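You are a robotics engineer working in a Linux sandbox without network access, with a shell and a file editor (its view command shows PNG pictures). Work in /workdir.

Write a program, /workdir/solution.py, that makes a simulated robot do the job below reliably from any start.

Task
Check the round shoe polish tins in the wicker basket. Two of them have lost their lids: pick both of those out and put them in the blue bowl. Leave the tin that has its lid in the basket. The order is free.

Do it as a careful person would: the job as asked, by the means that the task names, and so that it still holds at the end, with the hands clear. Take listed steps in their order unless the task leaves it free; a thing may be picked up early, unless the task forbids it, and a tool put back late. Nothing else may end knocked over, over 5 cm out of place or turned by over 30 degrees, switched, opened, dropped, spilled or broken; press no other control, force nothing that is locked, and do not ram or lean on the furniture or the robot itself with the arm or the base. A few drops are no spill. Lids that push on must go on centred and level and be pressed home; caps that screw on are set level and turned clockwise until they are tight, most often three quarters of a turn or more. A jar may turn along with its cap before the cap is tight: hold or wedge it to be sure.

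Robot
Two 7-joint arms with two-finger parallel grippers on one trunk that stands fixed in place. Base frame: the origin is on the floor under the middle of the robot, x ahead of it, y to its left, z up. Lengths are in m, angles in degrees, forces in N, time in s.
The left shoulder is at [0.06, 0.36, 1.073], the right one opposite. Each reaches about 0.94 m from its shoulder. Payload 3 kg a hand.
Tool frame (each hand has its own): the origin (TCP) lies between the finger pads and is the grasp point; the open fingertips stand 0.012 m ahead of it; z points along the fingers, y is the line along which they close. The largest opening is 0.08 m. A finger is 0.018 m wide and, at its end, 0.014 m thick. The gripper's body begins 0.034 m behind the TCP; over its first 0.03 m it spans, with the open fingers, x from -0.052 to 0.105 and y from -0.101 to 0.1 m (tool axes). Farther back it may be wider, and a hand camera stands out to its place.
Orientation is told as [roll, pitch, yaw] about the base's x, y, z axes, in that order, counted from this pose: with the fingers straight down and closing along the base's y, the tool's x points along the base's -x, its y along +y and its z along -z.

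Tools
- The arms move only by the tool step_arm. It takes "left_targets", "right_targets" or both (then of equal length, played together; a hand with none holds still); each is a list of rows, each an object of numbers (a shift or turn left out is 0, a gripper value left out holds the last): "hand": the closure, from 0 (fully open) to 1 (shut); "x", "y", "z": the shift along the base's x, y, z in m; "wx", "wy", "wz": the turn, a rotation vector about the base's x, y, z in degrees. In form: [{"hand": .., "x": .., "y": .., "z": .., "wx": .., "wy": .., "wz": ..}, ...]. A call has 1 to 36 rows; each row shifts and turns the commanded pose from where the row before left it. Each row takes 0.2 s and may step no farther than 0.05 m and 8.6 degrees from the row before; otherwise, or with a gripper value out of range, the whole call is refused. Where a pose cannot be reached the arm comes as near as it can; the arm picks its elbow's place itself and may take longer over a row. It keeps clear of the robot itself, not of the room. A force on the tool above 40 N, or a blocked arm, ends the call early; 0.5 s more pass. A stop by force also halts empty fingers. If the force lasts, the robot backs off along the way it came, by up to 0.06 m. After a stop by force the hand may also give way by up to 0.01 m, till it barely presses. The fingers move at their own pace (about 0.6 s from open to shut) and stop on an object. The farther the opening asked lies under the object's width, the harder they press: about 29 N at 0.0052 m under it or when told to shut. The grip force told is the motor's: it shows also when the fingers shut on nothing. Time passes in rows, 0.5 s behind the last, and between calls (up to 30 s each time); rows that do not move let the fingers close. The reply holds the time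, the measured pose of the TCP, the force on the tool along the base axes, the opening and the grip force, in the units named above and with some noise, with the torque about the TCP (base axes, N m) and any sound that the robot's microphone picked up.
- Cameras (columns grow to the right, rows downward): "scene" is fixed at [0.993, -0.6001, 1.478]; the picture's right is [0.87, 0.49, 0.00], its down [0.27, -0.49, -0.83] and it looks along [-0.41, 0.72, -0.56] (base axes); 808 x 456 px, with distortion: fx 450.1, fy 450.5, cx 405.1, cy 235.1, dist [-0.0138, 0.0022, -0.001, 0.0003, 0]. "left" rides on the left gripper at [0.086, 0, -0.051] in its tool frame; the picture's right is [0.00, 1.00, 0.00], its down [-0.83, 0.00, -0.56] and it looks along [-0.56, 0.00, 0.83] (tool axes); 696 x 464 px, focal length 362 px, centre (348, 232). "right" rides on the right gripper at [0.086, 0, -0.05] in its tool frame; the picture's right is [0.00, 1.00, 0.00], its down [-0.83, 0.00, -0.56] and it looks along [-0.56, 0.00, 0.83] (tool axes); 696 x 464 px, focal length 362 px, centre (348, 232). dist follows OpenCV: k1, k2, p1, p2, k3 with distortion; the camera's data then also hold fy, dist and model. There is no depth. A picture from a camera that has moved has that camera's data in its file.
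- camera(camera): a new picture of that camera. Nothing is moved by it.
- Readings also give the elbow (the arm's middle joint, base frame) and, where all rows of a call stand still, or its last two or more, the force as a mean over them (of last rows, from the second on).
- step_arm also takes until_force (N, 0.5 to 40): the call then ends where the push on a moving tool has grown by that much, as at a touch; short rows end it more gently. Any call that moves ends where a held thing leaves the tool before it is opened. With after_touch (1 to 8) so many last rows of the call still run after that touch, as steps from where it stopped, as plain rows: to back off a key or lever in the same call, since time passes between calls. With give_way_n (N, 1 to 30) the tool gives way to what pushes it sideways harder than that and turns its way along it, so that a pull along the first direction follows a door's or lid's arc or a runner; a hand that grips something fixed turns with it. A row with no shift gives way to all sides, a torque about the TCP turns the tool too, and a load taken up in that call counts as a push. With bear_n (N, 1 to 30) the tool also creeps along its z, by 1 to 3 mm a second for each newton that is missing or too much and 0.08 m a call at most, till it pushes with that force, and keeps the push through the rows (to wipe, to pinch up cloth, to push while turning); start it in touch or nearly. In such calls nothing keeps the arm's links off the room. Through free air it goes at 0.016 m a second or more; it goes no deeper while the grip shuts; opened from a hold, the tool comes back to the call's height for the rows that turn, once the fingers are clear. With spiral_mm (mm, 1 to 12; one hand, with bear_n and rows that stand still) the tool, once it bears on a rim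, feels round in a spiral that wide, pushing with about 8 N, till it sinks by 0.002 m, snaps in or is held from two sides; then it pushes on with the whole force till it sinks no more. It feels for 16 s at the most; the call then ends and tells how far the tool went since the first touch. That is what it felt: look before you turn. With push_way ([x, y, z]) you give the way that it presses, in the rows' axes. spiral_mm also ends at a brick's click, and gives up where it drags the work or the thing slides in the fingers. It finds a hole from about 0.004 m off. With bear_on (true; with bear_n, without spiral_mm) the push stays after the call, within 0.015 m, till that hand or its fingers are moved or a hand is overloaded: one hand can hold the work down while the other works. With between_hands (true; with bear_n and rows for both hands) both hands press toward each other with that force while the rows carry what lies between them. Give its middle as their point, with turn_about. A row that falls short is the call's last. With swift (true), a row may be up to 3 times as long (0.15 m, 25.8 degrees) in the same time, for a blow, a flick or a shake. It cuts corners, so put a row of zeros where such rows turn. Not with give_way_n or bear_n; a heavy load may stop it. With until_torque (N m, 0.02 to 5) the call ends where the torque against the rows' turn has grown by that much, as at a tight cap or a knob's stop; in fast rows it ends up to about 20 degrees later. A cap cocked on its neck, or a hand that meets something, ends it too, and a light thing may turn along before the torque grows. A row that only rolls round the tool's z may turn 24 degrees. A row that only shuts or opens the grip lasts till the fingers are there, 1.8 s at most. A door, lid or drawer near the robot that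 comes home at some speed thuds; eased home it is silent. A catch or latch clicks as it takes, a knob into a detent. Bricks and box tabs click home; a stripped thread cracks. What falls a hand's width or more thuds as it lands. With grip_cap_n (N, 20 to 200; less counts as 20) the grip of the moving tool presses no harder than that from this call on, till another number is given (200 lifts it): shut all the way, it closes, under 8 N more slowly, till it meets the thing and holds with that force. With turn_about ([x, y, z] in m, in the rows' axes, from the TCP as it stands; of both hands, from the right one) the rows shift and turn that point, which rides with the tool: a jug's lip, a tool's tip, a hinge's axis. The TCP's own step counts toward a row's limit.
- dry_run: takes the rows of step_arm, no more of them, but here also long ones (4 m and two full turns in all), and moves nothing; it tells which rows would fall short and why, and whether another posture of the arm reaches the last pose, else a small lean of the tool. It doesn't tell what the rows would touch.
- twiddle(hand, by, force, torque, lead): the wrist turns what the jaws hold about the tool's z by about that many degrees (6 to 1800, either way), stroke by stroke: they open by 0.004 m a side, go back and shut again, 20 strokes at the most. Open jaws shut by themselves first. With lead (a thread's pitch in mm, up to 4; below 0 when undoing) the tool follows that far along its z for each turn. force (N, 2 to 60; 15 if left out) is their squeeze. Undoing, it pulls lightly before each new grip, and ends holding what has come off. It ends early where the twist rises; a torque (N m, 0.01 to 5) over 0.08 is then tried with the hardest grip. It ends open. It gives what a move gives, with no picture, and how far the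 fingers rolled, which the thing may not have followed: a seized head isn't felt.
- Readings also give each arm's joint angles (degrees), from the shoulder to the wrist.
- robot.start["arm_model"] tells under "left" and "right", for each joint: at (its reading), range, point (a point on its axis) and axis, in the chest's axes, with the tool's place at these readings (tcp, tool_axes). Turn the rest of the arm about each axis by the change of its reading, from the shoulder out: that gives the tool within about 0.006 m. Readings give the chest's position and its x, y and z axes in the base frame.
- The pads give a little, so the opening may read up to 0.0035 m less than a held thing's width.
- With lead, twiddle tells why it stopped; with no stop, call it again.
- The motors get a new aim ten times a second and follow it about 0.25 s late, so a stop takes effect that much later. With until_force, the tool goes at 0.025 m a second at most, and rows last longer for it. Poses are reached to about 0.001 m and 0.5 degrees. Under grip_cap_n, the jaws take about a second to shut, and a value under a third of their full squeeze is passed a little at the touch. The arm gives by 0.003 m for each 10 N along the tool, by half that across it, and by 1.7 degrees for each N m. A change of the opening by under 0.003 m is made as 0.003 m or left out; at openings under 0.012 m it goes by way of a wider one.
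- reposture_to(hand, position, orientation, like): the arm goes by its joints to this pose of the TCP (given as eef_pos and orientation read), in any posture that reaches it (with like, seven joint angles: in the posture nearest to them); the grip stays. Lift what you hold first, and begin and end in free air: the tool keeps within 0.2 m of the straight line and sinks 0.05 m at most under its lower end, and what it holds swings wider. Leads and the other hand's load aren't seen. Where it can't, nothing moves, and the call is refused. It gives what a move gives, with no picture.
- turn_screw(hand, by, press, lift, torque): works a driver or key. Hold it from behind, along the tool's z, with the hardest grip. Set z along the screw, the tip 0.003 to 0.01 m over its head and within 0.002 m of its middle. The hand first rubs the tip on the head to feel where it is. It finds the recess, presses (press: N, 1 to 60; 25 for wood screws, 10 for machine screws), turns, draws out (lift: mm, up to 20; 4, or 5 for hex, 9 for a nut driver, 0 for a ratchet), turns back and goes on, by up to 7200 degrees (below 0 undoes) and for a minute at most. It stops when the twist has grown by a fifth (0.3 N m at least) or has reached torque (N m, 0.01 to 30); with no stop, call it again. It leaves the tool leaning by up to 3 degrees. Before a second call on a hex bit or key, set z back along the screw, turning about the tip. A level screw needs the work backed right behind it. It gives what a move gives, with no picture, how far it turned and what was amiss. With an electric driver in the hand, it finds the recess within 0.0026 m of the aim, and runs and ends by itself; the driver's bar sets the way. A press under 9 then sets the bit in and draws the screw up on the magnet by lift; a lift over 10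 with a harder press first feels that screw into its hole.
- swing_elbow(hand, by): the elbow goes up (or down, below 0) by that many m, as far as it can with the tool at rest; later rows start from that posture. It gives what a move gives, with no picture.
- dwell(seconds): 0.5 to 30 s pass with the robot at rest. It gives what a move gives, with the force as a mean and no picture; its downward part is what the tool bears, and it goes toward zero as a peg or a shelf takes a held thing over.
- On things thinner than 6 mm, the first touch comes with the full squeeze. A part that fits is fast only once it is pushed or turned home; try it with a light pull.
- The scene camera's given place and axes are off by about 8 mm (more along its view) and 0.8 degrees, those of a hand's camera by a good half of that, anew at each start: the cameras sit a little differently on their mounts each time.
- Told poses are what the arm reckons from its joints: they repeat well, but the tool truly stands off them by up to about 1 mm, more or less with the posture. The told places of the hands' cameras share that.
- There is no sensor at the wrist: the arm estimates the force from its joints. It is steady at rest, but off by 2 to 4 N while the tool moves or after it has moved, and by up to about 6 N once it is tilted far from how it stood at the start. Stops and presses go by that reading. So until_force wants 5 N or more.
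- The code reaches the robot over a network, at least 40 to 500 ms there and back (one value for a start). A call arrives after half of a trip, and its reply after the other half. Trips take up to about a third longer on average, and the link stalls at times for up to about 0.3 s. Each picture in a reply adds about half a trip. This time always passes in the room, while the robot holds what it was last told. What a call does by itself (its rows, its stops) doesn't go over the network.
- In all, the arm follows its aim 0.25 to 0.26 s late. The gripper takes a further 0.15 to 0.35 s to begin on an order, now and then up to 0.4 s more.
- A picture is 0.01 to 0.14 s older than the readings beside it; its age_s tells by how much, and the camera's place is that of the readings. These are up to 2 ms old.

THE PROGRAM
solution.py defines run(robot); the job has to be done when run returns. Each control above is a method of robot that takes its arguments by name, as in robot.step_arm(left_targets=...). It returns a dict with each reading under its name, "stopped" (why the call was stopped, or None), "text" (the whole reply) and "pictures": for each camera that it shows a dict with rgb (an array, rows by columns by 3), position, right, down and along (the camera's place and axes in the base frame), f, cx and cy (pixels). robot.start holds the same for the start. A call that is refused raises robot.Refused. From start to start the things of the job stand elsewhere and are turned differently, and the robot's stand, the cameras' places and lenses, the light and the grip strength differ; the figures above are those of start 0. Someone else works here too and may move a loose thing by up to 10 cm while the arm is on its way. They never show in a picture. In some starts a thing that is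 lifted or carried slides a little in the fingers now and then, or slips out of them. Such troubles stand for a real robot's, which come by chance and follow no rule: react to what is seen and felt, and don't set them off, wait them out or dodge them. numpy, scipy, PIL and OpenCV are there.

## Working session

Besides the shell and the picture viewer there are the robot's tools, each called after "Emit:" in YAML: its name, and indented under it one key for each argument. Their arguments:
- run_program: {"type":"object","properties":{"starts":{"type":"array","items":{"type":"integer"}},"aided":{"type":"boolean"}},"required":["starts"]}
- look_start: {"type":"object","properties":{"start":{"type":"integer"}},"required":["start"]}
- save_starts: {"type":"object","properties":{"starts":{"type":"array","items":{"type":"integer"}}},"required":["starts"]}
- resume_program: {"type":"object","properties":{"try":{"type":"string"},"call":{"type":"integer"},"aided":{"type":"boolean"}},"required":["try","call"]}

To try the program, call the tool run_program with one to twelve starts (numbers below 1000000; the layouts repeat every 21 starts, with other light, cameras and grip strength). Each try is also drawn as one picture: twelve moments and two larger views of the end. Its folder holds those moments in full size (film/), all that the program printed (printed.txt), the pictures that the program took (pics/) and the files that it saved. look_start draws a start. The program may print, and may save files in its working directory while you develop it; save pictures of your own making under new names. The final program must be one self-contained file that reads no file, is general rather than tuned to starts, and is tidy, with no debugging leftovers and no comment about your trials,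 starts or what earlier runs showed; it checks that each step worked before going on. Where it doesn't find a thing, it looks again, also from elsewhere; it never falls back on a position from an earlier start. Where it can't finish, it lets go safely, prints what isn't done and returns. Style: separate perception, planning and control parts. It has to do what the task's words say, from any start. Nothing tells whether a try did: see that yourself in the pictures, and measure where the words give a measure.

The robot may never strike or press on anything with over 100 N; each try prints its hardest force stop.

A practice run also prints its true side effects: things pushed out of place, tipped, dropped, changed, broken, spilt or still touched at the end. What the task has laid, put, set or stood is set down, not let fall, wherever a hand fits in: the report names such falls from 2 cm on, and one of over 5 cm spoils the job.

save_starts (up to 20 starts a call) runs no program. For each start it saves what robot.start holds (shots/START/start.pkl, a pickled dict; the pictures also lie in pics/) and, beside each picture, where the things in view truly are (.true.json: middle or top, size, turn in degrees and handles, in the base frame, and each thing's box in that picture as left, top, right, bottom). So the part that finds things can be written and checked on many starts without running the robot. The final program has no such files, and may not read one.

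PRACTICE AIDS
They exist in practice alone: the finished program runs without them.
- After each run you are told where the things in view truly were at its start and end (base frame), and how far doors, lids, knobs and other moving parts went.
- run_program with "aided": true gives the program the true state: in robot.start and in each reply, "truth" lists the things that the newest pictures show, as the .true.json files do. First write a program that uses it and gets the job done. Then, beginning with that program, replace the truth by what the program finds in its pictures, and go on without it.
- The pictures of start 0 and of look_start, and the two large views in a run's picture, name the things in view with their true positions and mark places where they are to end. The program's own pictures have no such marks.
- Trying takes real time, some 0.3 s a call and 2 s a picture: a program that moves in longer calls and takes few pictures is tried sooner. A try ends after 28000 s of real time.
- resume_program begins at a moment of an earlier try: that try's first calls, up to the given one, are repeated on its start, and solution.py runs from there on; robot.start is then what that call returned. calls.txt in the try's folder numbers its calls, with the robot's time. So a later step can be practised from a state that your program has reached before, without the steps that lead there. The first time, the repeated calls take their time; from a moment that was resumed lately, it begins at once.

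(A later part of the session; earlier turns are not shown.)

```bash
cd /workdir && cat src/c_world.py src/d_plan.py
```

```text
class World:
    """What the pictures so far tell about the table, the bowl, the basket and the tins."""

    def __init__(self):
        self.table = self.bowl = self.basket = self.lidded = None
        self.loose = []          # lidless tins outside the bowl
        self.in_bowl = []        # tins seen in the bowl, with centres relative to its rim
        self.tumbled = False     # once a tin has fallen, it may lie base up
        self.views = []

    def measure_table(self, view):
        """Find the bowl at whatever height it stands; its rim tells the height of the table."""
        bowl = find_bowl(view, np.arange(0.75, view.origin[2] - 0.1, 0.02))
        if bowl:
            self.bowl, self.table = bowl, bowl.rim[2] - BOWL_HEIGHT
        return bowl is not None

    def update_bowl(self, view):
        bowl = find_bowl(view, [self.table + BOWL_HEIGHT])
        if bowl:
            self.bowl = Bowl(at_height(bowl.rim, self.table + BOWL_HEIGHT))
        return bowl is not None

    def update(self, view):
        """Take in a picture. Returns the loose tins that it shows."""
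        self.views = self.views[-11:] + [view]
        self.update_bowl(view)
        tins = find_tins(view, self.table)
        if gap(view.origin, self.bowl.rim) < BOWL_RADIUS + 0.02:
            self.in_bowl = [replace(tin, centre=tin.centre - self.bowl.rim)
                            for tin in tins if self.bowl.holds(tin)] or self.in_bowl
        tins = [tin for tin in tins if not self.bowl.holds(tin)]
        self.update_basket(view, tins)
        self.update_lidded(view, [tin for tin in tins if tin.face == "lid"])
        seen = [self.merge(tin) for tin in tins if tin.face == "polish" or tin.face == "base" and self.tumbled
                and not (self.lidded and np.linalg.norm(tin.centre - self.lidded.centre) < 0.025)]
        self.loose = seen + [old for old in self.loose if all(gap(old.centre, new.centre) > 0.055 for new in seen)]
        return seen

    def update_basket(self, view, tins):
        if self.basket:
            basket = find_basket(view, self.basket.rim, self.table, self.basket.yaw + np.radians(np.arange(-9, 10, 3)))
            if basket and (not self.lidded or basket.beyond_wall(self.lidded.centre) < -0.025):
                self.basket = basket
        elif tins:
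            middle = np.median([tin.centre for tin in tins], 0)
            self.basket = find_basket(view, middle, self.table, np.radians(np.arange(-90, 90, 3)))

    def update_lidded(self, view, lids):
        for lid in lids:
            top = lid.centre + TIN_HEIGHT / 2 * UP - view.origin
            height = self.table + BASKET_FLOOR + TIN_HEIGHT + 0.003
            centre = view.origin + top * (height - view.origin[2]) / top[2] - TIN_HEIGHT / 2 * UP
            if np.linalg.norm(centre - lid.centre) < 0.02 and self.basket and self.basket.beyond_wall(centre) < -0.02:
                self.lidded = replace(lid, centre=centre)
                return

    def merge(self, tin):
        """Settle which way a leaning tin faces, by comparing with what an earlier picture showed."""
        old = next((old for old in self.loose if np.linalg.norm(old.centre - tin.centre) < 0.025), None)
        if not (old and tin.other_pose):
            return tin
        earlier = [old.normal] + ([old.other_pose[1]] if old.other_pose else [])
        poses = [(tin.centre, tin.normal), tin.other_pose]
        misfits = [min(np.linalg.norm(normal - known) for known in earlier) for _, normal in poses]
        if min(misfits) < 0.2 and max(misfits) > 2 * min(misfits) + 0.1:
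            centre, normal = poses[int(np.argmin(misfits))]
            return replace(tin, centre=centre, normal=normal, other_pose=None)
        return tin

    def floor_at(self, point):
        return self.table + BASKET_FLOOR * bool(self.basket and self.basket.beyond_wall(point) < 0)

    def is_bare(self, points):
        """Whether these places are known to be the basket's floor or bare wood."""
        points = points * [1, 1, 0] + self.table * UP
        bare = self.basket.beyond_wall(points) < 0 if self.basket else np.zeros(points.shape[:-1], bool)
        for view in self.views:
            pixels = view.project(points)
            bare |= view.shows(pixels) & (sample(view.warm, pixels) > 0.3) & (sample(view.magenta, pixels) < 0.03)
        return bare

    def clearance(self, points, but=None):
        """Distance of each point from the bowl, the basket's wall and the tins other than that one."""
        things = [self.bowl, self.basket, self.lidded] + self.loose
        return np.min([thing.distance(points) for thing in things if thing and thing is not but], 0)

    def bowl_count(self):
        """How many tins the bowl is seen to hold; one that lies a layer up hides another."""
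        stacked = any(tin.centre[2] - tin.half_height + BOWL_HEIGHT > BOWL_FLOOR + 0.012 for tin in self.in_bowl)
        return max(len(self.in_bowl), 2 * stacked)


# ------------------------------------------------------------------------------------------------
# Planning
# ------------------------------------------------------------------------------------------------

def attitude(yaw, pitch=0.0):
    """Tool axes: straight down, turned by yaw, then pitched about the closing line (camera up, if positive)."""
    return turn(yaw * UP) @ STRAIGHT_DOWN @ turn([0, pitch, 0])


def heading(hand, point):
    return np.arctan2(*(point - SHOULDER[hand])[1::-1])


def wrap(angle):
    return (angle + np.pi) % (2 * np.pi) - np.pi


def reach_margin(hand, position, axes):
    """How much farther the arm could stretch at that pose; negative if it is out of reach."""
    x, y, z = (SHOULDER[hand] - position) @ axes + [0, 0, WRIST_BEHIND]
    if abs(wrap(np.arctan2(y, x) + SIDE[hand] * ROLL_MIDDLE)) > ROLL_RANGE:
        return -1.0
    return WRIST_REACH - np.hypot(np.hypot(x, y) - WRIST_ASIDE, z)


def park_pose(hand):
    return SHOULDER[hand] + [0.42, 0.04 * SIDE[hand], 0.13], attitude(0.0)


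def view_pose(hand, target, height, yaw, ahead=0.4):
    """A pose whose camera stands that high over the target and sees it, or None if it is out of reach."""
    for pitch in np.radians([0, -10, -20]):
        axes = attitude(yaw, pitch)
        camera = target + height * (UP + np.tan(np.arctan(ahead) - pitch) * attitude(yaw)[:, 0])
        position = camera - axes @ CAMERA_PLACE
        if reach_margin(hand, position, axes) > 0.005:
            return position, axes
    return None


def hand_points():
    """Points on the surface of the open hand that may touch something, in the tool frame."""
    fingers = [(x, side * y, z) for z, outer in ((FINGERTIP, 0.054), (0.002, 0.054), (-0.007, 0.055), (-0.016, 0.06),
                                                 (-0.025, 0.064), (-PALM, 0.067))
               for x in (-0.009, 0.0, 0.009) for y in (FULL_OPENING / 2, outer) for side in (-1, 1)]
    body = [(x, y, z) for x in (-0.052, 0.035) for y in np.linspace(-0.1, 0.1, 9) for z in (-PALM, -0.065, -0.1)]
    camera = [(x, y, z) for x, z in ((0.105, -0.038), (0.105, -0.07), (0.085, -0.05)) for y in (-0.035, 0.0, 0.035)]
    return np.array(fingers + body + camera)


HAND_POINTS = hand_points()


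def hand_clearance(world, position, axes, way, but):
    """Least distance of the open hand from anything, as it comes to that pose against the direction way."""
    points = position + HAND_POINTS @ axes.T
    swept = points + np.array([0, 0.012, 0.025, 0.045, 0.08])[:, None, None] * way
    return min(world.clearance(swept, but).min(), points[:, 2].min() - world.floor_at(position) + 0.006)


@dataclass(eq=False)
class Grip:
    """Where a hand takes a tin by its diameter, and what for: to "offer", to "relay" or to "drag" it."""
    hand: str
    tin: Tin
    axes: np.ndarray
    offset: float        # of the fingers from the tin's middle, along the tool's x
    purpose: str
    cost: float = 0.0
    shift: np.ndarray = None   # of a drag

    @property
    def position(self):
        rise = max(0.004 + 0.006 * abs(self.axes[2, 0]), self.tin.half_height - PALM + 0.002)
        return self.tin.centre + rise * UP + self.offset * self.axes[:, 0] * [1, 1, 0]

    @property
    def way_out(self):
        return -self.axes[:, 2] if self.purpose == "drag" else UP

    @property
    def hold(self):
        x, _, z = self.tin.normal @ self.axes
        return Hold(self.tin.face, (self.tin.centre - self.position) @ self.axes, np.arctan2(-x, -z))


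def room_around(world, tin, centre):
    """Free space round a level tin if it lay there; the hand needs more of it beside the tall bowl."""
    rim = circle(centre, UP, TIN_RADIUS, 24)
    return min(world.clearance(rim, tin).min(), gap(centre, world.bowl.rim) - BOWL_RADIUS - 0.06)


def plan_drag(world, grip):
    """The shift that draws a hemmed-in tin to where it has most room, or None."""
    tin = grip.tin
    now = min(world.clearance(circle(tin.centre, UP, TIN_RADIUS, 24), tin).min(), 0)
    best, best_room = None, room_around(world, tin, tin.centre) + 0.008
    for shift in np.vstack([circle(np.zeros(3), UP, length, 16) for length in (0.02, 0.035, 0.05, 0.07)]):
        end = tin.centre + shift
        room = min(room_around(world, tin, end), 0.035) - 0.1 * np.linalg.norm(shift)
        if (room > best_room and reach_margin(grip.hand, grip.position + shift, grip.axes) > 0
                and world.clearance(circle(tin.centre + shift / 2, UP, TIN_RADIUS, 24), tin).min() > now - 0.002
                and world.is_bare(circle(end, UP, 0.03, 8)).mean() > 0.7
                and hand_clearance(world, grip.position + shift, grip.axes, grip.way_out, tin) > -0.001):
            best, best_room = shift, room
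    return best


def grip_choices(world, tin):
    """Grips on a tin that an arm reaches and that leave the hand clear of everything else."""
    level = tin.tilt < 0.05
    if level:
        yaws, offsets = np.radians(np.arange(-180, 180, 5)), (0, -0.006, 0.006, -0.014, 0.014, -0.021, 0.021)
    else:
        yaws, offsets = np.arctan2(*tin.normal[1::-1]) + np.array([0, np.pi]), (0, -0.005, 0.005)
    free_above = gap(tin.centre, world.bowl.rim) > BOWL_RADIUS + TIN_RADIUS + 0.004
    for hand, yaw, pitch in product(SIDE, yaws, np.radians([0, -5, -12, -20, 10, 20, 30])):
        axes = attitude(yaw, pitch)
        if reach_margin(hand, tin.centre, axes) < -0.02:
            continue
        for offset in offsets:
            grip = Grip(hand, tin, axes, offset, "relay" if free_above and abs(offset) < 0.007 else "drag")
            if grip.purpose == "relay" and hand == "right" and -0.1 < grip.hold.droop < 0.55:
                grip.purpose = "offer"
            if reach_margin(hand, grip.position, axes) < 0:
                continue
            clearance = hand_clearance(world, grip.position, axes, grip.way_out, tin)
            if clearance > -0.002:
                twist = abs(wrap(yaw - heading(hand, tin.centre)))
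                grip.cost = ({"offer": 0, "relay": 10, "drag": 14}[grip.purpose] + 150 * abs(offset) + 6 * abs(pitch)
                             + 0.3 * twist + 2 * max(twist - 1.6, 0) + 150 * max(0.014 - clearance, 0)
                             + 2500 * max(0.003 - clearance, 0))
                yield grip


def plan_grip(world, failures):
    """The best next grip on any loose tin, shunning those that have failed before; None if there is none."""
    grips = [grip for tin in world.loose if not tin.other_pose for grip in grip_choices(world, tin)]
    for grip in grips:
        grip.cost += sum(6 * abs(grip.axes[:, 1] @ failed.axes[:, 1]) ** 12
                         for failed in failures if gap(failed.tin.centre, grip.tin.centre) < 0.008)
    shortlist = sorted(grips, key=lambda grip: grip.cost)[:150]
    for grip in shortlist:
        tips = grip.position + np.outer([-0.052, 0.052], grip.axes[:, 1])
        grip.cost += 3 * np.sum(~world.is_bare(tips))
    for grip in sorted(shortlist, key=lambda grip: grip.cost):
        if grip.purpose == "drag":
            grip.shift = plan_drag(world, grip)
        if grip.purpose != "drag" or grip.shift is not None:
            return grip
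    return None


def resting_places(world, near):
    """Free places for a level tin that the right hand reaches from above, the best first."""
    places = []
    for x, y in product(np.arange(-0.15, 0.16, 0.0125), np.arange(-0.45, 0.3, 0.0125)):
        centre = at_height(near + [x, y, 0], world.floor_at(near + [x, y, 0]) + TIN_HEIGHT / 2)
        if reach_margin("right", centre, attitude(heading("right", centre))) > 0.005:
            room = room_around(world, None, centre)
            if room > 0.008:
                places.append((np.hypot(x, y) - 8 * min(room, 0.035), centre))
    for _, centre in sorted(places, key=lambda place: place[0]):
        if world.is_bare(np.vstack([circle(centre, UP, radius, 12) for radius in (0.02, 0.04, 0.065)])).sum() >= 35:
            yield centre


def plan_rest(world, hand, hold, near):
    """The pose at which a hand sets its tin down, as level as it can, or None."""
    for centre in resting_places(world, near):
        for share in (1.0, 0.5, 0.0):
            pitch = -np.clip(hold.droop, -0.5, 0.35) * share
            tilt = abs(hold.droop + pitch)
            lift = TIN_RADIUS * np.sin(tilt) + TIN_HEIGHT / 2 * (abs(np.cos(tilt)) - 1)
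            for twist in sorted(np.radians(np.arange(-105, 106, 15)), key=abs):
                axes = attitude(heading(hand, centre) + twist, pitch)
                position = centre + lift * UP - axes @ hold.centre
                if reach_margin(hand, position, axes) > 0 and hand_clearance(world, position, axes, UP, None) > 0.004:
                    return position, axes
    return None


def taking_pose(centre, giver_axes, hold):
    """Where the left hand takes a tin by its faces, at the edge opposite the right hand's camera."""
    edge = giver_axes @ [-np.cos(hold.droop), 0, np.sin(hold.droop)]
    normal = giver_axes @ [-np.sin(hold.droop), 0, -np.cos(hold.droop)]
    return centre + FACE_GRIP * edge, np.column_stack([np.cross(normal, edge), -normal, -edge])


def plan_offer(world, hold):
    """The right hand's pose for the handover: over the bowl, or as near to it as both arms reach."""
    best, best_cost = None, np.inf
    toward = unit((SHOULDER["right"] - world.bowl.rim) * [1, 1, 0])
    for yaw, lean in product(np.radians([90, 80, 70, 60, 50]), np.radians([45, 55])):
        axes = attitude(yaw, -lean)
        taker, taker_axes = taking_pose(np.zeros(3), axes, hold)
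        lowest = min((HAND_POINTS - hold.centre) @ axes[2], default=0)
        lowest = min(lowest, taker[2] + min(HAND_POINTS @ taker_axes[2]), -0.04)
        for distance in np.arange(0, 0.4, 0.01):
            centre = world.bowl.rim + distance * toward + (0.012 - lowest) * UP
            position = centre - axes @ hold.centre
            if min(reach_margin("right", position, axes), reach_margin("left", centre + taker, taker_axes)) > 0.012:
                cost = max(distance, 0.015) + 0.03 * abs(yaw - np.pi / 2) + 0.15 * abs(lean - np.pi / 4 - hold.droop)
                if cost < best_cost:
                    best, best_cost = (position, axes), cost
                break
    return best


def plan_stand(world, face):
    """Where the left hand stands its tin on edge in the bowl, and the direction in which it tips it over."""
    rim = world.bowl.rim
    for pitch in np.radians([0, 5, 10, 15, 20]):
        axes = attitude(0.0, -pitch)
        if reach_margin("left", rim, axes) > 0.004:
            break
    tip = axes[:, 1] * (1 if face == "polish" else -1)
    offset = -0.032 * tip
    if world.in_bowl:
        lying = world.in_bowl[0].centre * [1, 1, 0]
        offset = np.clip(lying @ tip - 0.024, -0.034, 0) * tip
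    return rim + offset + (0.002 - PALM + 0.05 * np.sin(pitch)) * UP, axes, tip
```

```bash
cd /workdir && cat src/e_ctrl.py; cat dev/wrap.py
```

```text
# ------------------------------------------------------------------------------------------------
# Control
# ------------------------------------------------------------------------------------------------

class Setback(Exception):
    """A step did not work; the job goes on from a new look."""


class Arms:
    """Moves, grips and pictures, with the latest readings."""

    def __init__(self, robot):
        self.robot = robot
        self.readings = dict(robot.start)
        self.seats = {hand: find_camera_seat(robot.start["pictures"][hand]) for hand in SIDE}
        self.poses = {}
        self.note(robot.start)

    def note(self, reply):
        self.readings.update(reply)
        for hand in SIDE:
            tilt = Rotation.from_euler("xyz", self.readings[hand + "_orientation"], degrees=True).as_matrix()
            self.poses[hand] = np.array(self.readings[hand + "_eef_pos"]), tilt @ STRAIGHT_DOWN

    def opening(self, hand):
        return self.readings[hand + "_grip_width"]

    def look(self, hand):
        reply = self.robot.camera(camera=hand)
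        self.note(reply)
        picture = reply["pictures"][hand]
        if self.seats[hand][1] < 0.75 and self.opening(hand) > FULL_OPENING - 0.0005:
            self.seats[hand] = max(self.seats[hand], find_camera_seat(picture), key=lambda seat: seat[1])
        view = View(picture, self.seats[hand][0])
        self.poses[hand] = view.tcp, view.tool_axes
        return view

    @staticmethod
    def swing_and_yaw(hand, position, axes):
        """An attitude as a lean and a yaw that stays within the wrist's range when it is interpolated."""
        pivot = np.cross(-UP, axes[:, 2])
        swing = unit(pivot + 1e-12) * np.arctan2(np.linalg.norm(pivot), -axes[2, 2])
        upright = turn(-swing) @ axes @ STRAIGHT_DOWN
        middle = heading(hand, position) - SIDE[hand] * ROLL_MIDDLE
        return np.append(swing, middle + wrap(np.arctan2(upright[1, 0], upright[0, 0]) - middle))

    def rows(self, hand, path, step):
        rows, last = [], self.poses[hand]
        for goal in path:
            start, end = (np.append(pose[0], self.swing_and_yaw(hand, *pose)) for pose in (last, goal))
            angle = np.linalg.norm(end[3:6] - start[3:6]) + abs(end[6] - start[6])
            count = int(np.ceil(max(np.linalg.norm(end[:3] - start[:3]) / step, angle / np.radians(8), 1)))
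            for values in np.linspace(start, end, count + 1)[1:]:
                pose = values[:3], turn(values[3:6]) @ attitude(values[6])
                change = [*(pose[0] - last[0]), *Rotation.from_matrix(pose[1] @ last[1].T).as_rotvec(degrees=True)]
                rows.append(dict(zip(("x", "y", "z", "wx", "wy", "wz"), map(float, change))))
                last = pose
        return rows

    def move(self, step=0.04, until_force=None, **paths):
        """Take one or both hands through their lists of poses. Returns whether they got to the last ones."""
        rows = {hand: self.rows(hand, path, step) for hand, path in paths.items()}
        count = max(map(len, rows.values()))
        options = {"until_force": until_force} if until_force else {}
        for first in range(0, count, 36):
            reply = self.robot.step_arm(**options, **{hand + "_targets": (own + [{"x": 0.0}] * count)[:count][first:first + 36]
                                                      for hand, own in rows.items()})
            self.note(reply)
            if reply["stopped"]:
                return False
        return all(np.linalg.norm(self.poses[hand][0] - path[-1][0]) < 0.006 for hand, path in paths.items())

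    def shift(self, hand, vector, **options):
        position, axes = self.poses[hand]
        return self.move(**options, **{hand: [(position + vector, axes)]})

    def set_opening(self, hand, opening):
        self.note(self.robot.step_arm(**{hand + "_targets": [{"hand": 1 - opening / FULL_OPENING}]}))
        return self.opening(hand)


class Job:
    """The steps of the job, each of which checks that it worked."""

    def __init__(self, robot):
        self.arms, self.world = Arms(robot), World()
        self.start_pictures = robot.start["pictures"]
        self.held = dict.fromkeys(SIDE)    # a Hold for a tin held by its diameter, its face if held by its faces
        self.failures = []
        self.last_fall = None

    # -- getting about

    @property
    def safe_height(self):
        return self.world.table + BOWL_HEIGHT + 0.035

    def route(self, hand, position, axes):
        """Poses that lead to that pose over everything on the table."""
        now, now_axes = self.arms.poses[hand]
        if self.world.table is None:
            return [(position, axes)]
        path = [(at_height(now, self.safe_height), now_axes)] if now[2] < self.safe_height - 0.005 else []
        return path + [(at_height(position, max(position[2], self.safe_height)), axes)]

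    def park(self, hand):
        if np.linalg.norm(self.arms.poses[hand][0] - park_pose(hand)[0]) > 0.01:
            return self.arms.move(**{hand: self.route(hand, *park_pose(hand))})
        return True

    def travel(self, hand, position, axes):
        """Go to a pose in free air, with the other hand out of the way."""
        return self.park(other(hand)) and self.arms.move(**{hand: self.route(hand, position, axes)})

    def look_at(self, target, yaw=0.0, height=0.24, ahead=0.4, hand=None):
        """A picture of a place on the table, by the hand that reaches it; None if neither does."""
        nearer = "left" if target[1] > 0.05 else "right"
        for hand in [hand] if hand else [nearer, other(nearer)]:
            pose = view_pose(hand, target, height, yaw, ahead)
            if pose and not self.held[hand] and self.travel(hand, *pose):
                return self.arms.look(hand)
        return None

    # -- looking for things

    def overviews(self):
        """Pictures from above of all that the arms reach, beginning with those at hand."""
        for hand in SIDE:
            yield View(self.start_pictures[hand], self.arms.seats[hand][0])
        for (y, yaw), hand in product(((0.2, 0.0), (0.45, 0.3), (0.05, -0.6), (0.3, 1.2)), SIDE):
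            if self.travel(hand, np.array([0.56, y * SIDE[hand], 1.2]), attitude(yaw * SIDE[hand])):
                yield self.arms.look(hand)

    def survey(self):
        """Find the bowl, the table's height and the basket."""
        world = self.world
        for view in self.overviews():
            if world.measure_table(view):
                close = self.look_at(world.bowl.rim, height=0.19, ahead=0.42)
                if close and world.measure_table(close):
                    break
        else:
            return False
        for view in self.overviews():
            tins = [tin for tin in find_tins(view, world.table) if tin.face != "base"]
            close = tins and self.look_at(at_height(np.median([tin.centre for tin in tins], 0), world.table), height=0.28)
            if close:
                world.update(close)
                if world.basket:
                    return True
        return False

    def inspect_bowl(self):
        """See where the bowl stands and what lies in it."""
        for yaw in (0.0, -0.9, 0.7):
            view = self.look_at(self.world.bowl.rim, yaw, height=0.19, ahead=0.3)
            if view:
                self.world.update(view)
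                if self.world.in_bowl:
                    return

    def search_places(self):
        """Places and directions to look from for a loose tin, the likeliest first."""
        world = self.world
        basket, bowl = at_height(world.basket.rim, world.table), at_height(world.bowl.rim, world.table)
        line = unit(bowl - basket)
        places = [basket, (basket + bowl) / 2, bowl - 0.13 * line, bowl + 0.14 * line, basket - 0.2 * line,
                  bowl + 0.35 * line]
        if self.last_fall is not None:
            places.insert(0, at_height(self.last_fall, world.table))
        for yaw, place in product((0.0, 1.3, -1.2, 2.6), places):
            yield place, yaw if place[1] < 0.05 else -yaw

    def find_loose_tins(self):
        """Look until a loose tin is known well enough to be gripped, or the bowl is seen to hold all."""
        world = self.world
        world.loose = []
        for number, (place, yaw) in enumerate(self.search_places()):
            view = self.look_at(place, yaw, height=0.25, ahead=0.45)
            if view:
                world.update(view)
            for turn_by in (0.9, -0.9, 1.7, -1.7):
                unsure = next((tin for tin in world.loose if tin.other_pose), None)
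                view = unsure and self.look_at(unsure.centre, yaw + turn_by, height=0.19)
                if view:
                    world.update(view)
            if number == 1 and not world.loose:
                self.inspect_bowl()
            grip = plan_grip(world, self.failures)
            if grip or not world.loose and number >= 1 and world.bowl_count() >= OPEN_TINS:
                return grip
        return None

    # -- handling a tin

    def check_hold(self, hand, arrived=True):
        """Raise a setback if the tin has left that hand or the move was cut short."""
        least = 0.05 if isinstance(self.held[hand], Hold) else 0.012
        if self.arms.opening(hand) < least or "left the tool" in (self.arms.readings["stopped"] or ""):
            if self.arms.set_opening(hand, 0.0) < least:
                self.held[hand], self.last_fall, self.world.tumbled = None, self.arms.poses[hand][0], True
                raise Setback(f"the tin slipped out of the {hand} hand")
        if not arrived:
            raise Setback(f"the {hand} hand was stopped on its way")

    def take(self, grip):
        """Close a hand on a tin, after a last look from just above it."""
        arms, world, hand = self.arms, self.world, grip.hand
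        arms.set_opening(hand, FULL_OPENING)
        way = grip.way_out / grip.way_out[2]
        top = grip.tin.centre[2] + grip.tin.half_height
        for height in (self.safe_height, top + FINGERTIP + 0.012):
            pose = grip.position + (height - grip.position[2]) * way, grip.axes
            if not (self.travel(hand, *pose) if height >= self.safe_height else arms.move(step=0.025, **{hand: [pose]})):
                self.failures.append(grip)
                raise Setback("the hand did not get above the tin")
            view = arms.look(hand)
            before = grip.tin
            tin = min(world.update(view), key=lambda tin: gap(tin.centre, before.centre), default=None)
            if tin and gap(tin.centre, before.centre) < 0.012 and not tin.other_pose and tin.face == before.face:
                grip = replace(grip, tin=tin)
            elif before.tilt < 0.05:
                raise Setback("the tin is not where it was")
            if hand_clearance(world, grip.position, grip.axes, grip.way_out, next(
                    (tin for tin in world.loose if gap(tin.centre, grip.tin.centre) < 0.02), None)) < -0.004:
                raise Setback("there is no room for the fingers any more")
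        above = grip.position + (height - grip.position[2]) * way
        if not arms.move(step=0.005, until_force=7, **{hand: [(above, grip.axes), (grip.position, grip.axes)]}):
            self.failures.append(grip)
            raise Setback("the fingers met something on their way down")
        least = 0.06 if abs(grip.offset) > 0.007 else 0.067
        if not least < arms.set_opening(hand, 0.0) < 0.075:
            self.failures.append(grip)
            raise Setback("the fingers did not close on the tin's diameter")
        self.held[hand] = grip.hold
        world.loose = [tin for tin in world.loose if gap(tin.centre, grip.tin.centre) > 0.02]
        return grip

    def release(self, hand):
        self.held[hand] = None
        self.arms.set_opening(hand, FULL_OPENING)

    def drag(self, grip):
        """Draw a hemmed-in tin into the open."""
        if not self.arms.shift(grip.hand, grip.shift, step=0.005, until_force=12):
            self.failures.append(grip)
        self.release(grip.hand)
        self.last_fall = self.arms.poses[grip.hand][0]
        self.arms.shift(grip.hand, (self.safe_height - self.last_fall[2]) * grip.way_out / grip.way_out[2])

    def set_down(self, hand):
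        """Lay a tin that is held by its diameter on a free place that the right hand reaches."""
        arms = self.arms
        rest = plan_rest(self.world, hand, self.held[hand], arms.poses[hand][0])
        if not rest:
            raise Setback("there is no free place for the tin")
        position, axes = rest
        self.check_hold(hand, arms.move(**{hand: self.route(hand, position, axes) + [(position + 0.02 * UP, axes)]}))
        arms.move(step=0.004, until_force=6, **{hand: [(position, axes)]})
        self.release(hand)
        self.last_fall, self.world.tumbled = position, True

    def offer(self):
        """Carry the right hand's tin to the handover, level for as long as the arm's reach allows."""
        arms, world = self.arms, self.world
        start, start_axes = arms.poses["right"]
        offer = plan_offer(world, self.held["right"])
        if not offer:
            raise Setback("the hands cannot meet")
        position, axes = offer
        level = attitude(self.arms.swing_and_yaw("right", position, axes)[3], -np.clip(self.held["right"].droop, 0, 0.5))
        lifted = at_height(start, self.safe_height)
        stage = next((point for point in np.linspace(position, lifted, 20) if reach_margin("right", point, level) > 0.008),
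                     None)
        path = [(lifted, start_axes)] + ([] if stage is None else [(stage, level)]) + [offer]
        self.check_hold("right", arms.move(right=path))

    def hand_over(self):
        """The left hand takes the offered tin by its faces."""
        arms = self.arms
        hold = self.held["right"] = find_seat_in_hand(arms.look("right"), self.held["right"])
        giver, giver_axes = arms.poses["right"]
        position, axes = taking_pose(giver + giver_axes @ hold.centre, giver_axes, hold)
        back = -axes[:, 2]
        self.check_hold("right")
        arms.set_opening("left", FACE_OPENING)
        arrived = arms.move(left=[(position + 0.09 * back, axes), (position + 0.028 * back, axes)])
        self.check_hold("right", arrived)
        arrived = arms.move(step=0.005, until_force=7, left=[(position, axes)])
        self.check_hold("right", arrived)
        if not 0.015 < arms.set_opening("left", 0.0) < 0.024:
            self.check_hold("right")
            raise Setback("the left hand did not close on the tin's faces")
        self.held["left"] = hold.face
        self.release("right")
        self.check_hold("left", arms.shift("right", -0.06 * giver_axes[:, 2]))

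    def lay_in_bowl(self):
        """Stand the left hand's tin on its edge in the bowl and tip it over."""
        arms, world = self.arms, self.world
        face = self.held["left"]
        position, axes, tip = plan_stand(world, face)
        high = world.bowl.rim[2] + FACE_GRIP + TIN_RADIUS + 0.015
        slanted = at_height(world.bowl.rim - 0.023 * arms.poses["left"][1][:, 2], high), arms.poses["left"][1]
        path = [slanted] if reach_margin("left", *slanted) > 0.005 else []
        self.check_hold("left", arms.move(left=path + [(at_height(position, high), axes)],
                                          right=self.route("right", *park_pose("right"))))
        if not world.update_bowl(arms.look("left")):
            raise Setback("the bowl is not where it was")
        position, axes, tip = plan_stand(world, face)
        self.check_hold("left", arms.move(left=[(at_height(position, high), axes)]))
        rim = world.bowl.rim
        if not world.update_bowl(arms.look("left")) or gap(rim, world.bowl.rim) > 0.006:
            raise Setback("the bowl is not where it was")
        arms.move(step=0.005, until_force=6, left=[(position, axes)])
        self.check_hold("left")
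        if arms.poses["left"][0][2] > position[2] + 0.035:
            raise Setback("the tin met something high up in the bowl")
        self.tip_over(tip)

    def tip_over(self, tip):
        self.held["left"] = None
        self.arms.set_opening("left", FACE_OPENING)
        self.arms.shift("left", TIP_PUSH * tip + 0.002 * UP, step=0.005, until_force=8)

    def fetch(self, grip):
        """Bring one tin a step further: into the bowl, or to where it can be taken from."""
        grip = self.take(grip)
        if grip.purpose == "drag":
            self.drag(grip)
        elif grip.purpose == "relay":
            self.set_down(grip.hand)
        else:
            self.offer()
            self.hand_over()
            self.lay_in_bowl()
            self.last_fall = None
            self.world.in_bowl = []
            self.inspect_bowl()

    def recover(self):
        """After a setback: part the hands and get rid of what they hold."""
        arms = self.arms
        for hand in SIDE:
            if not self.held[hand]:
                position, axes = arms.poses[hand]
                near = np.linalg.norm(position - arms.poses[other(hand)][0]) < 0.15
                arms.set_opening(hand, FACE_OPENING if near and hand == "left" else FULL_OPENING)
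                if near or position[2] < self.safe_height - 0.005:
                    arms.shift(hand, -0.06 * axes[:, 2] if near or axes[2, 2] > -0.99 else 0.06 * UP)
                arms.set_opening(hand, FULL_OPENING)
        for hand in SIDE:
            if isinstance(self.held[hand], Hold):
                self.park(other(hand))
                self.set_down(hand)
            elif self.held[hand]:
                self.lay_in_bowl()

    def work(self):
        if not self.survey():
            return
        upset = False
        for _ in range(MAX_ROUNDS):
            try:
                if upset:
                    self.recover()
                    upset = False
                grip = self.find_loose_tins()
                if not grip:
                    return
                self.fetch(grip)
            except Setback as setback:
                print(f"Trying again: {setback}.")
                upset = True

    def finish(self):
        for hand in SIDE:
            self.park(hand)
        world = self.world
        missing = OPEN_TINS - world.bowl_count()
        if missing > 0 or world.loose:
            print(f"Not done: {max(missing, len(world.loose))} lidless tin(s) not seen in the bowl.")
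        else:
            print("Done: both lidless tins are in the bowl.")


def run(robot):
    job = Job(robot)
    job.work()
    job.finish()


# ---- development logging
import pickle as _pk, sys as _sys, time as _time, traceback as _tb
class _Spy:
    def __init__(s,robot):
        s.r=robot; s.start=robot.start; s.Refused=robot.Refused; s.log=[]; s.f=open('dev_out.txt','w'); s.n=0; s.st={k:v for k,v in s.start.items() if k not in('pictures','truth','text')}
    def who(s):
        return '>'.join(f.name for f in _tb.extract_stack() if f.name in Job.__dict__ and f.name not in('work','fetch'))
    def tins(s,rep): return ' '.join(f"{t['centre']}/{t['tilt']}" for t in rep.get('truth') or [] if t['name'].startswith('brown') or t['name']=='drip bowl')
    def say(s,*a): print(*a,file=s.f,flush=True)
    def camera(s,camera):
        rep=s.r.camera(camera=camera); s.n+=1
        s.log.append(dict(cam=camera,tag=s.who().split('>')[-1],pic=rep['pictures'][camera],truth=rep.get('truth'),st=dict(s.st)))
        s.say(s.n,s.who(),'LOOK',camera,'#%d'%(len(s.log)-1),s.tins(rep)); return rep
    def step_arm(s,**k):
        rep=s.r.step_arm(**k); s.n+=1; s.st={k:v for k,v in rep.items() if k not in('pictures','truth','text')}
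        for h in SIDE:
            if h+'_targets' in k:
                s.say(s.n,f"t{rep['clock']:.0f}",s.who(),h[0].upper(),len(k[h+'_targets']),np.round(rep[h+'_eef_pos'],4).tolist(),np.round(rep[h+'_orientation']).astype(int).tolist(),'w',rep[h+'_grip_width'],'F',np.round(rep[h+'_wrist_force']).astype(int).tolist(),(rep['stopped'] or '')[:70],*[l[:60] for l in rep['text'].split('\n') if 'thud' in l])
        return rep
_run=run
def run(robot):
    global plan_grip
    spy=_Spy(robot); pg=plan_grip
    def plan_grip(w,f):
        g=pg(w,f); spy.say('   PLAN',[(t.face,np.round(t.centre,3).tolist(),round(np.degrees(t.tilt)),bool(t.other_pose)) for t in w.loose],'bowl',np.round(w.bowl.rim,4),[(np.round(t.centre,3).tolist(),round(np.degrees(t.tilt))) for t in w.in_bowl],'->',g and (g.hand,g.purpose,round(np.degrees(Arms.swing_and_yaw(g.hand,g.position,g.axes)[3])),round(np.degrees(np.arcsin(g.axes[2,0]))),g.offset,round(g.cost,1),g.shift)); return g
    try:
        if '_before' in globals(): _before(spy)
        _run(spy)
    finally:
        plan_grip=pg; _pk.dump(spy.log,open('log.pkl','wb'))
```

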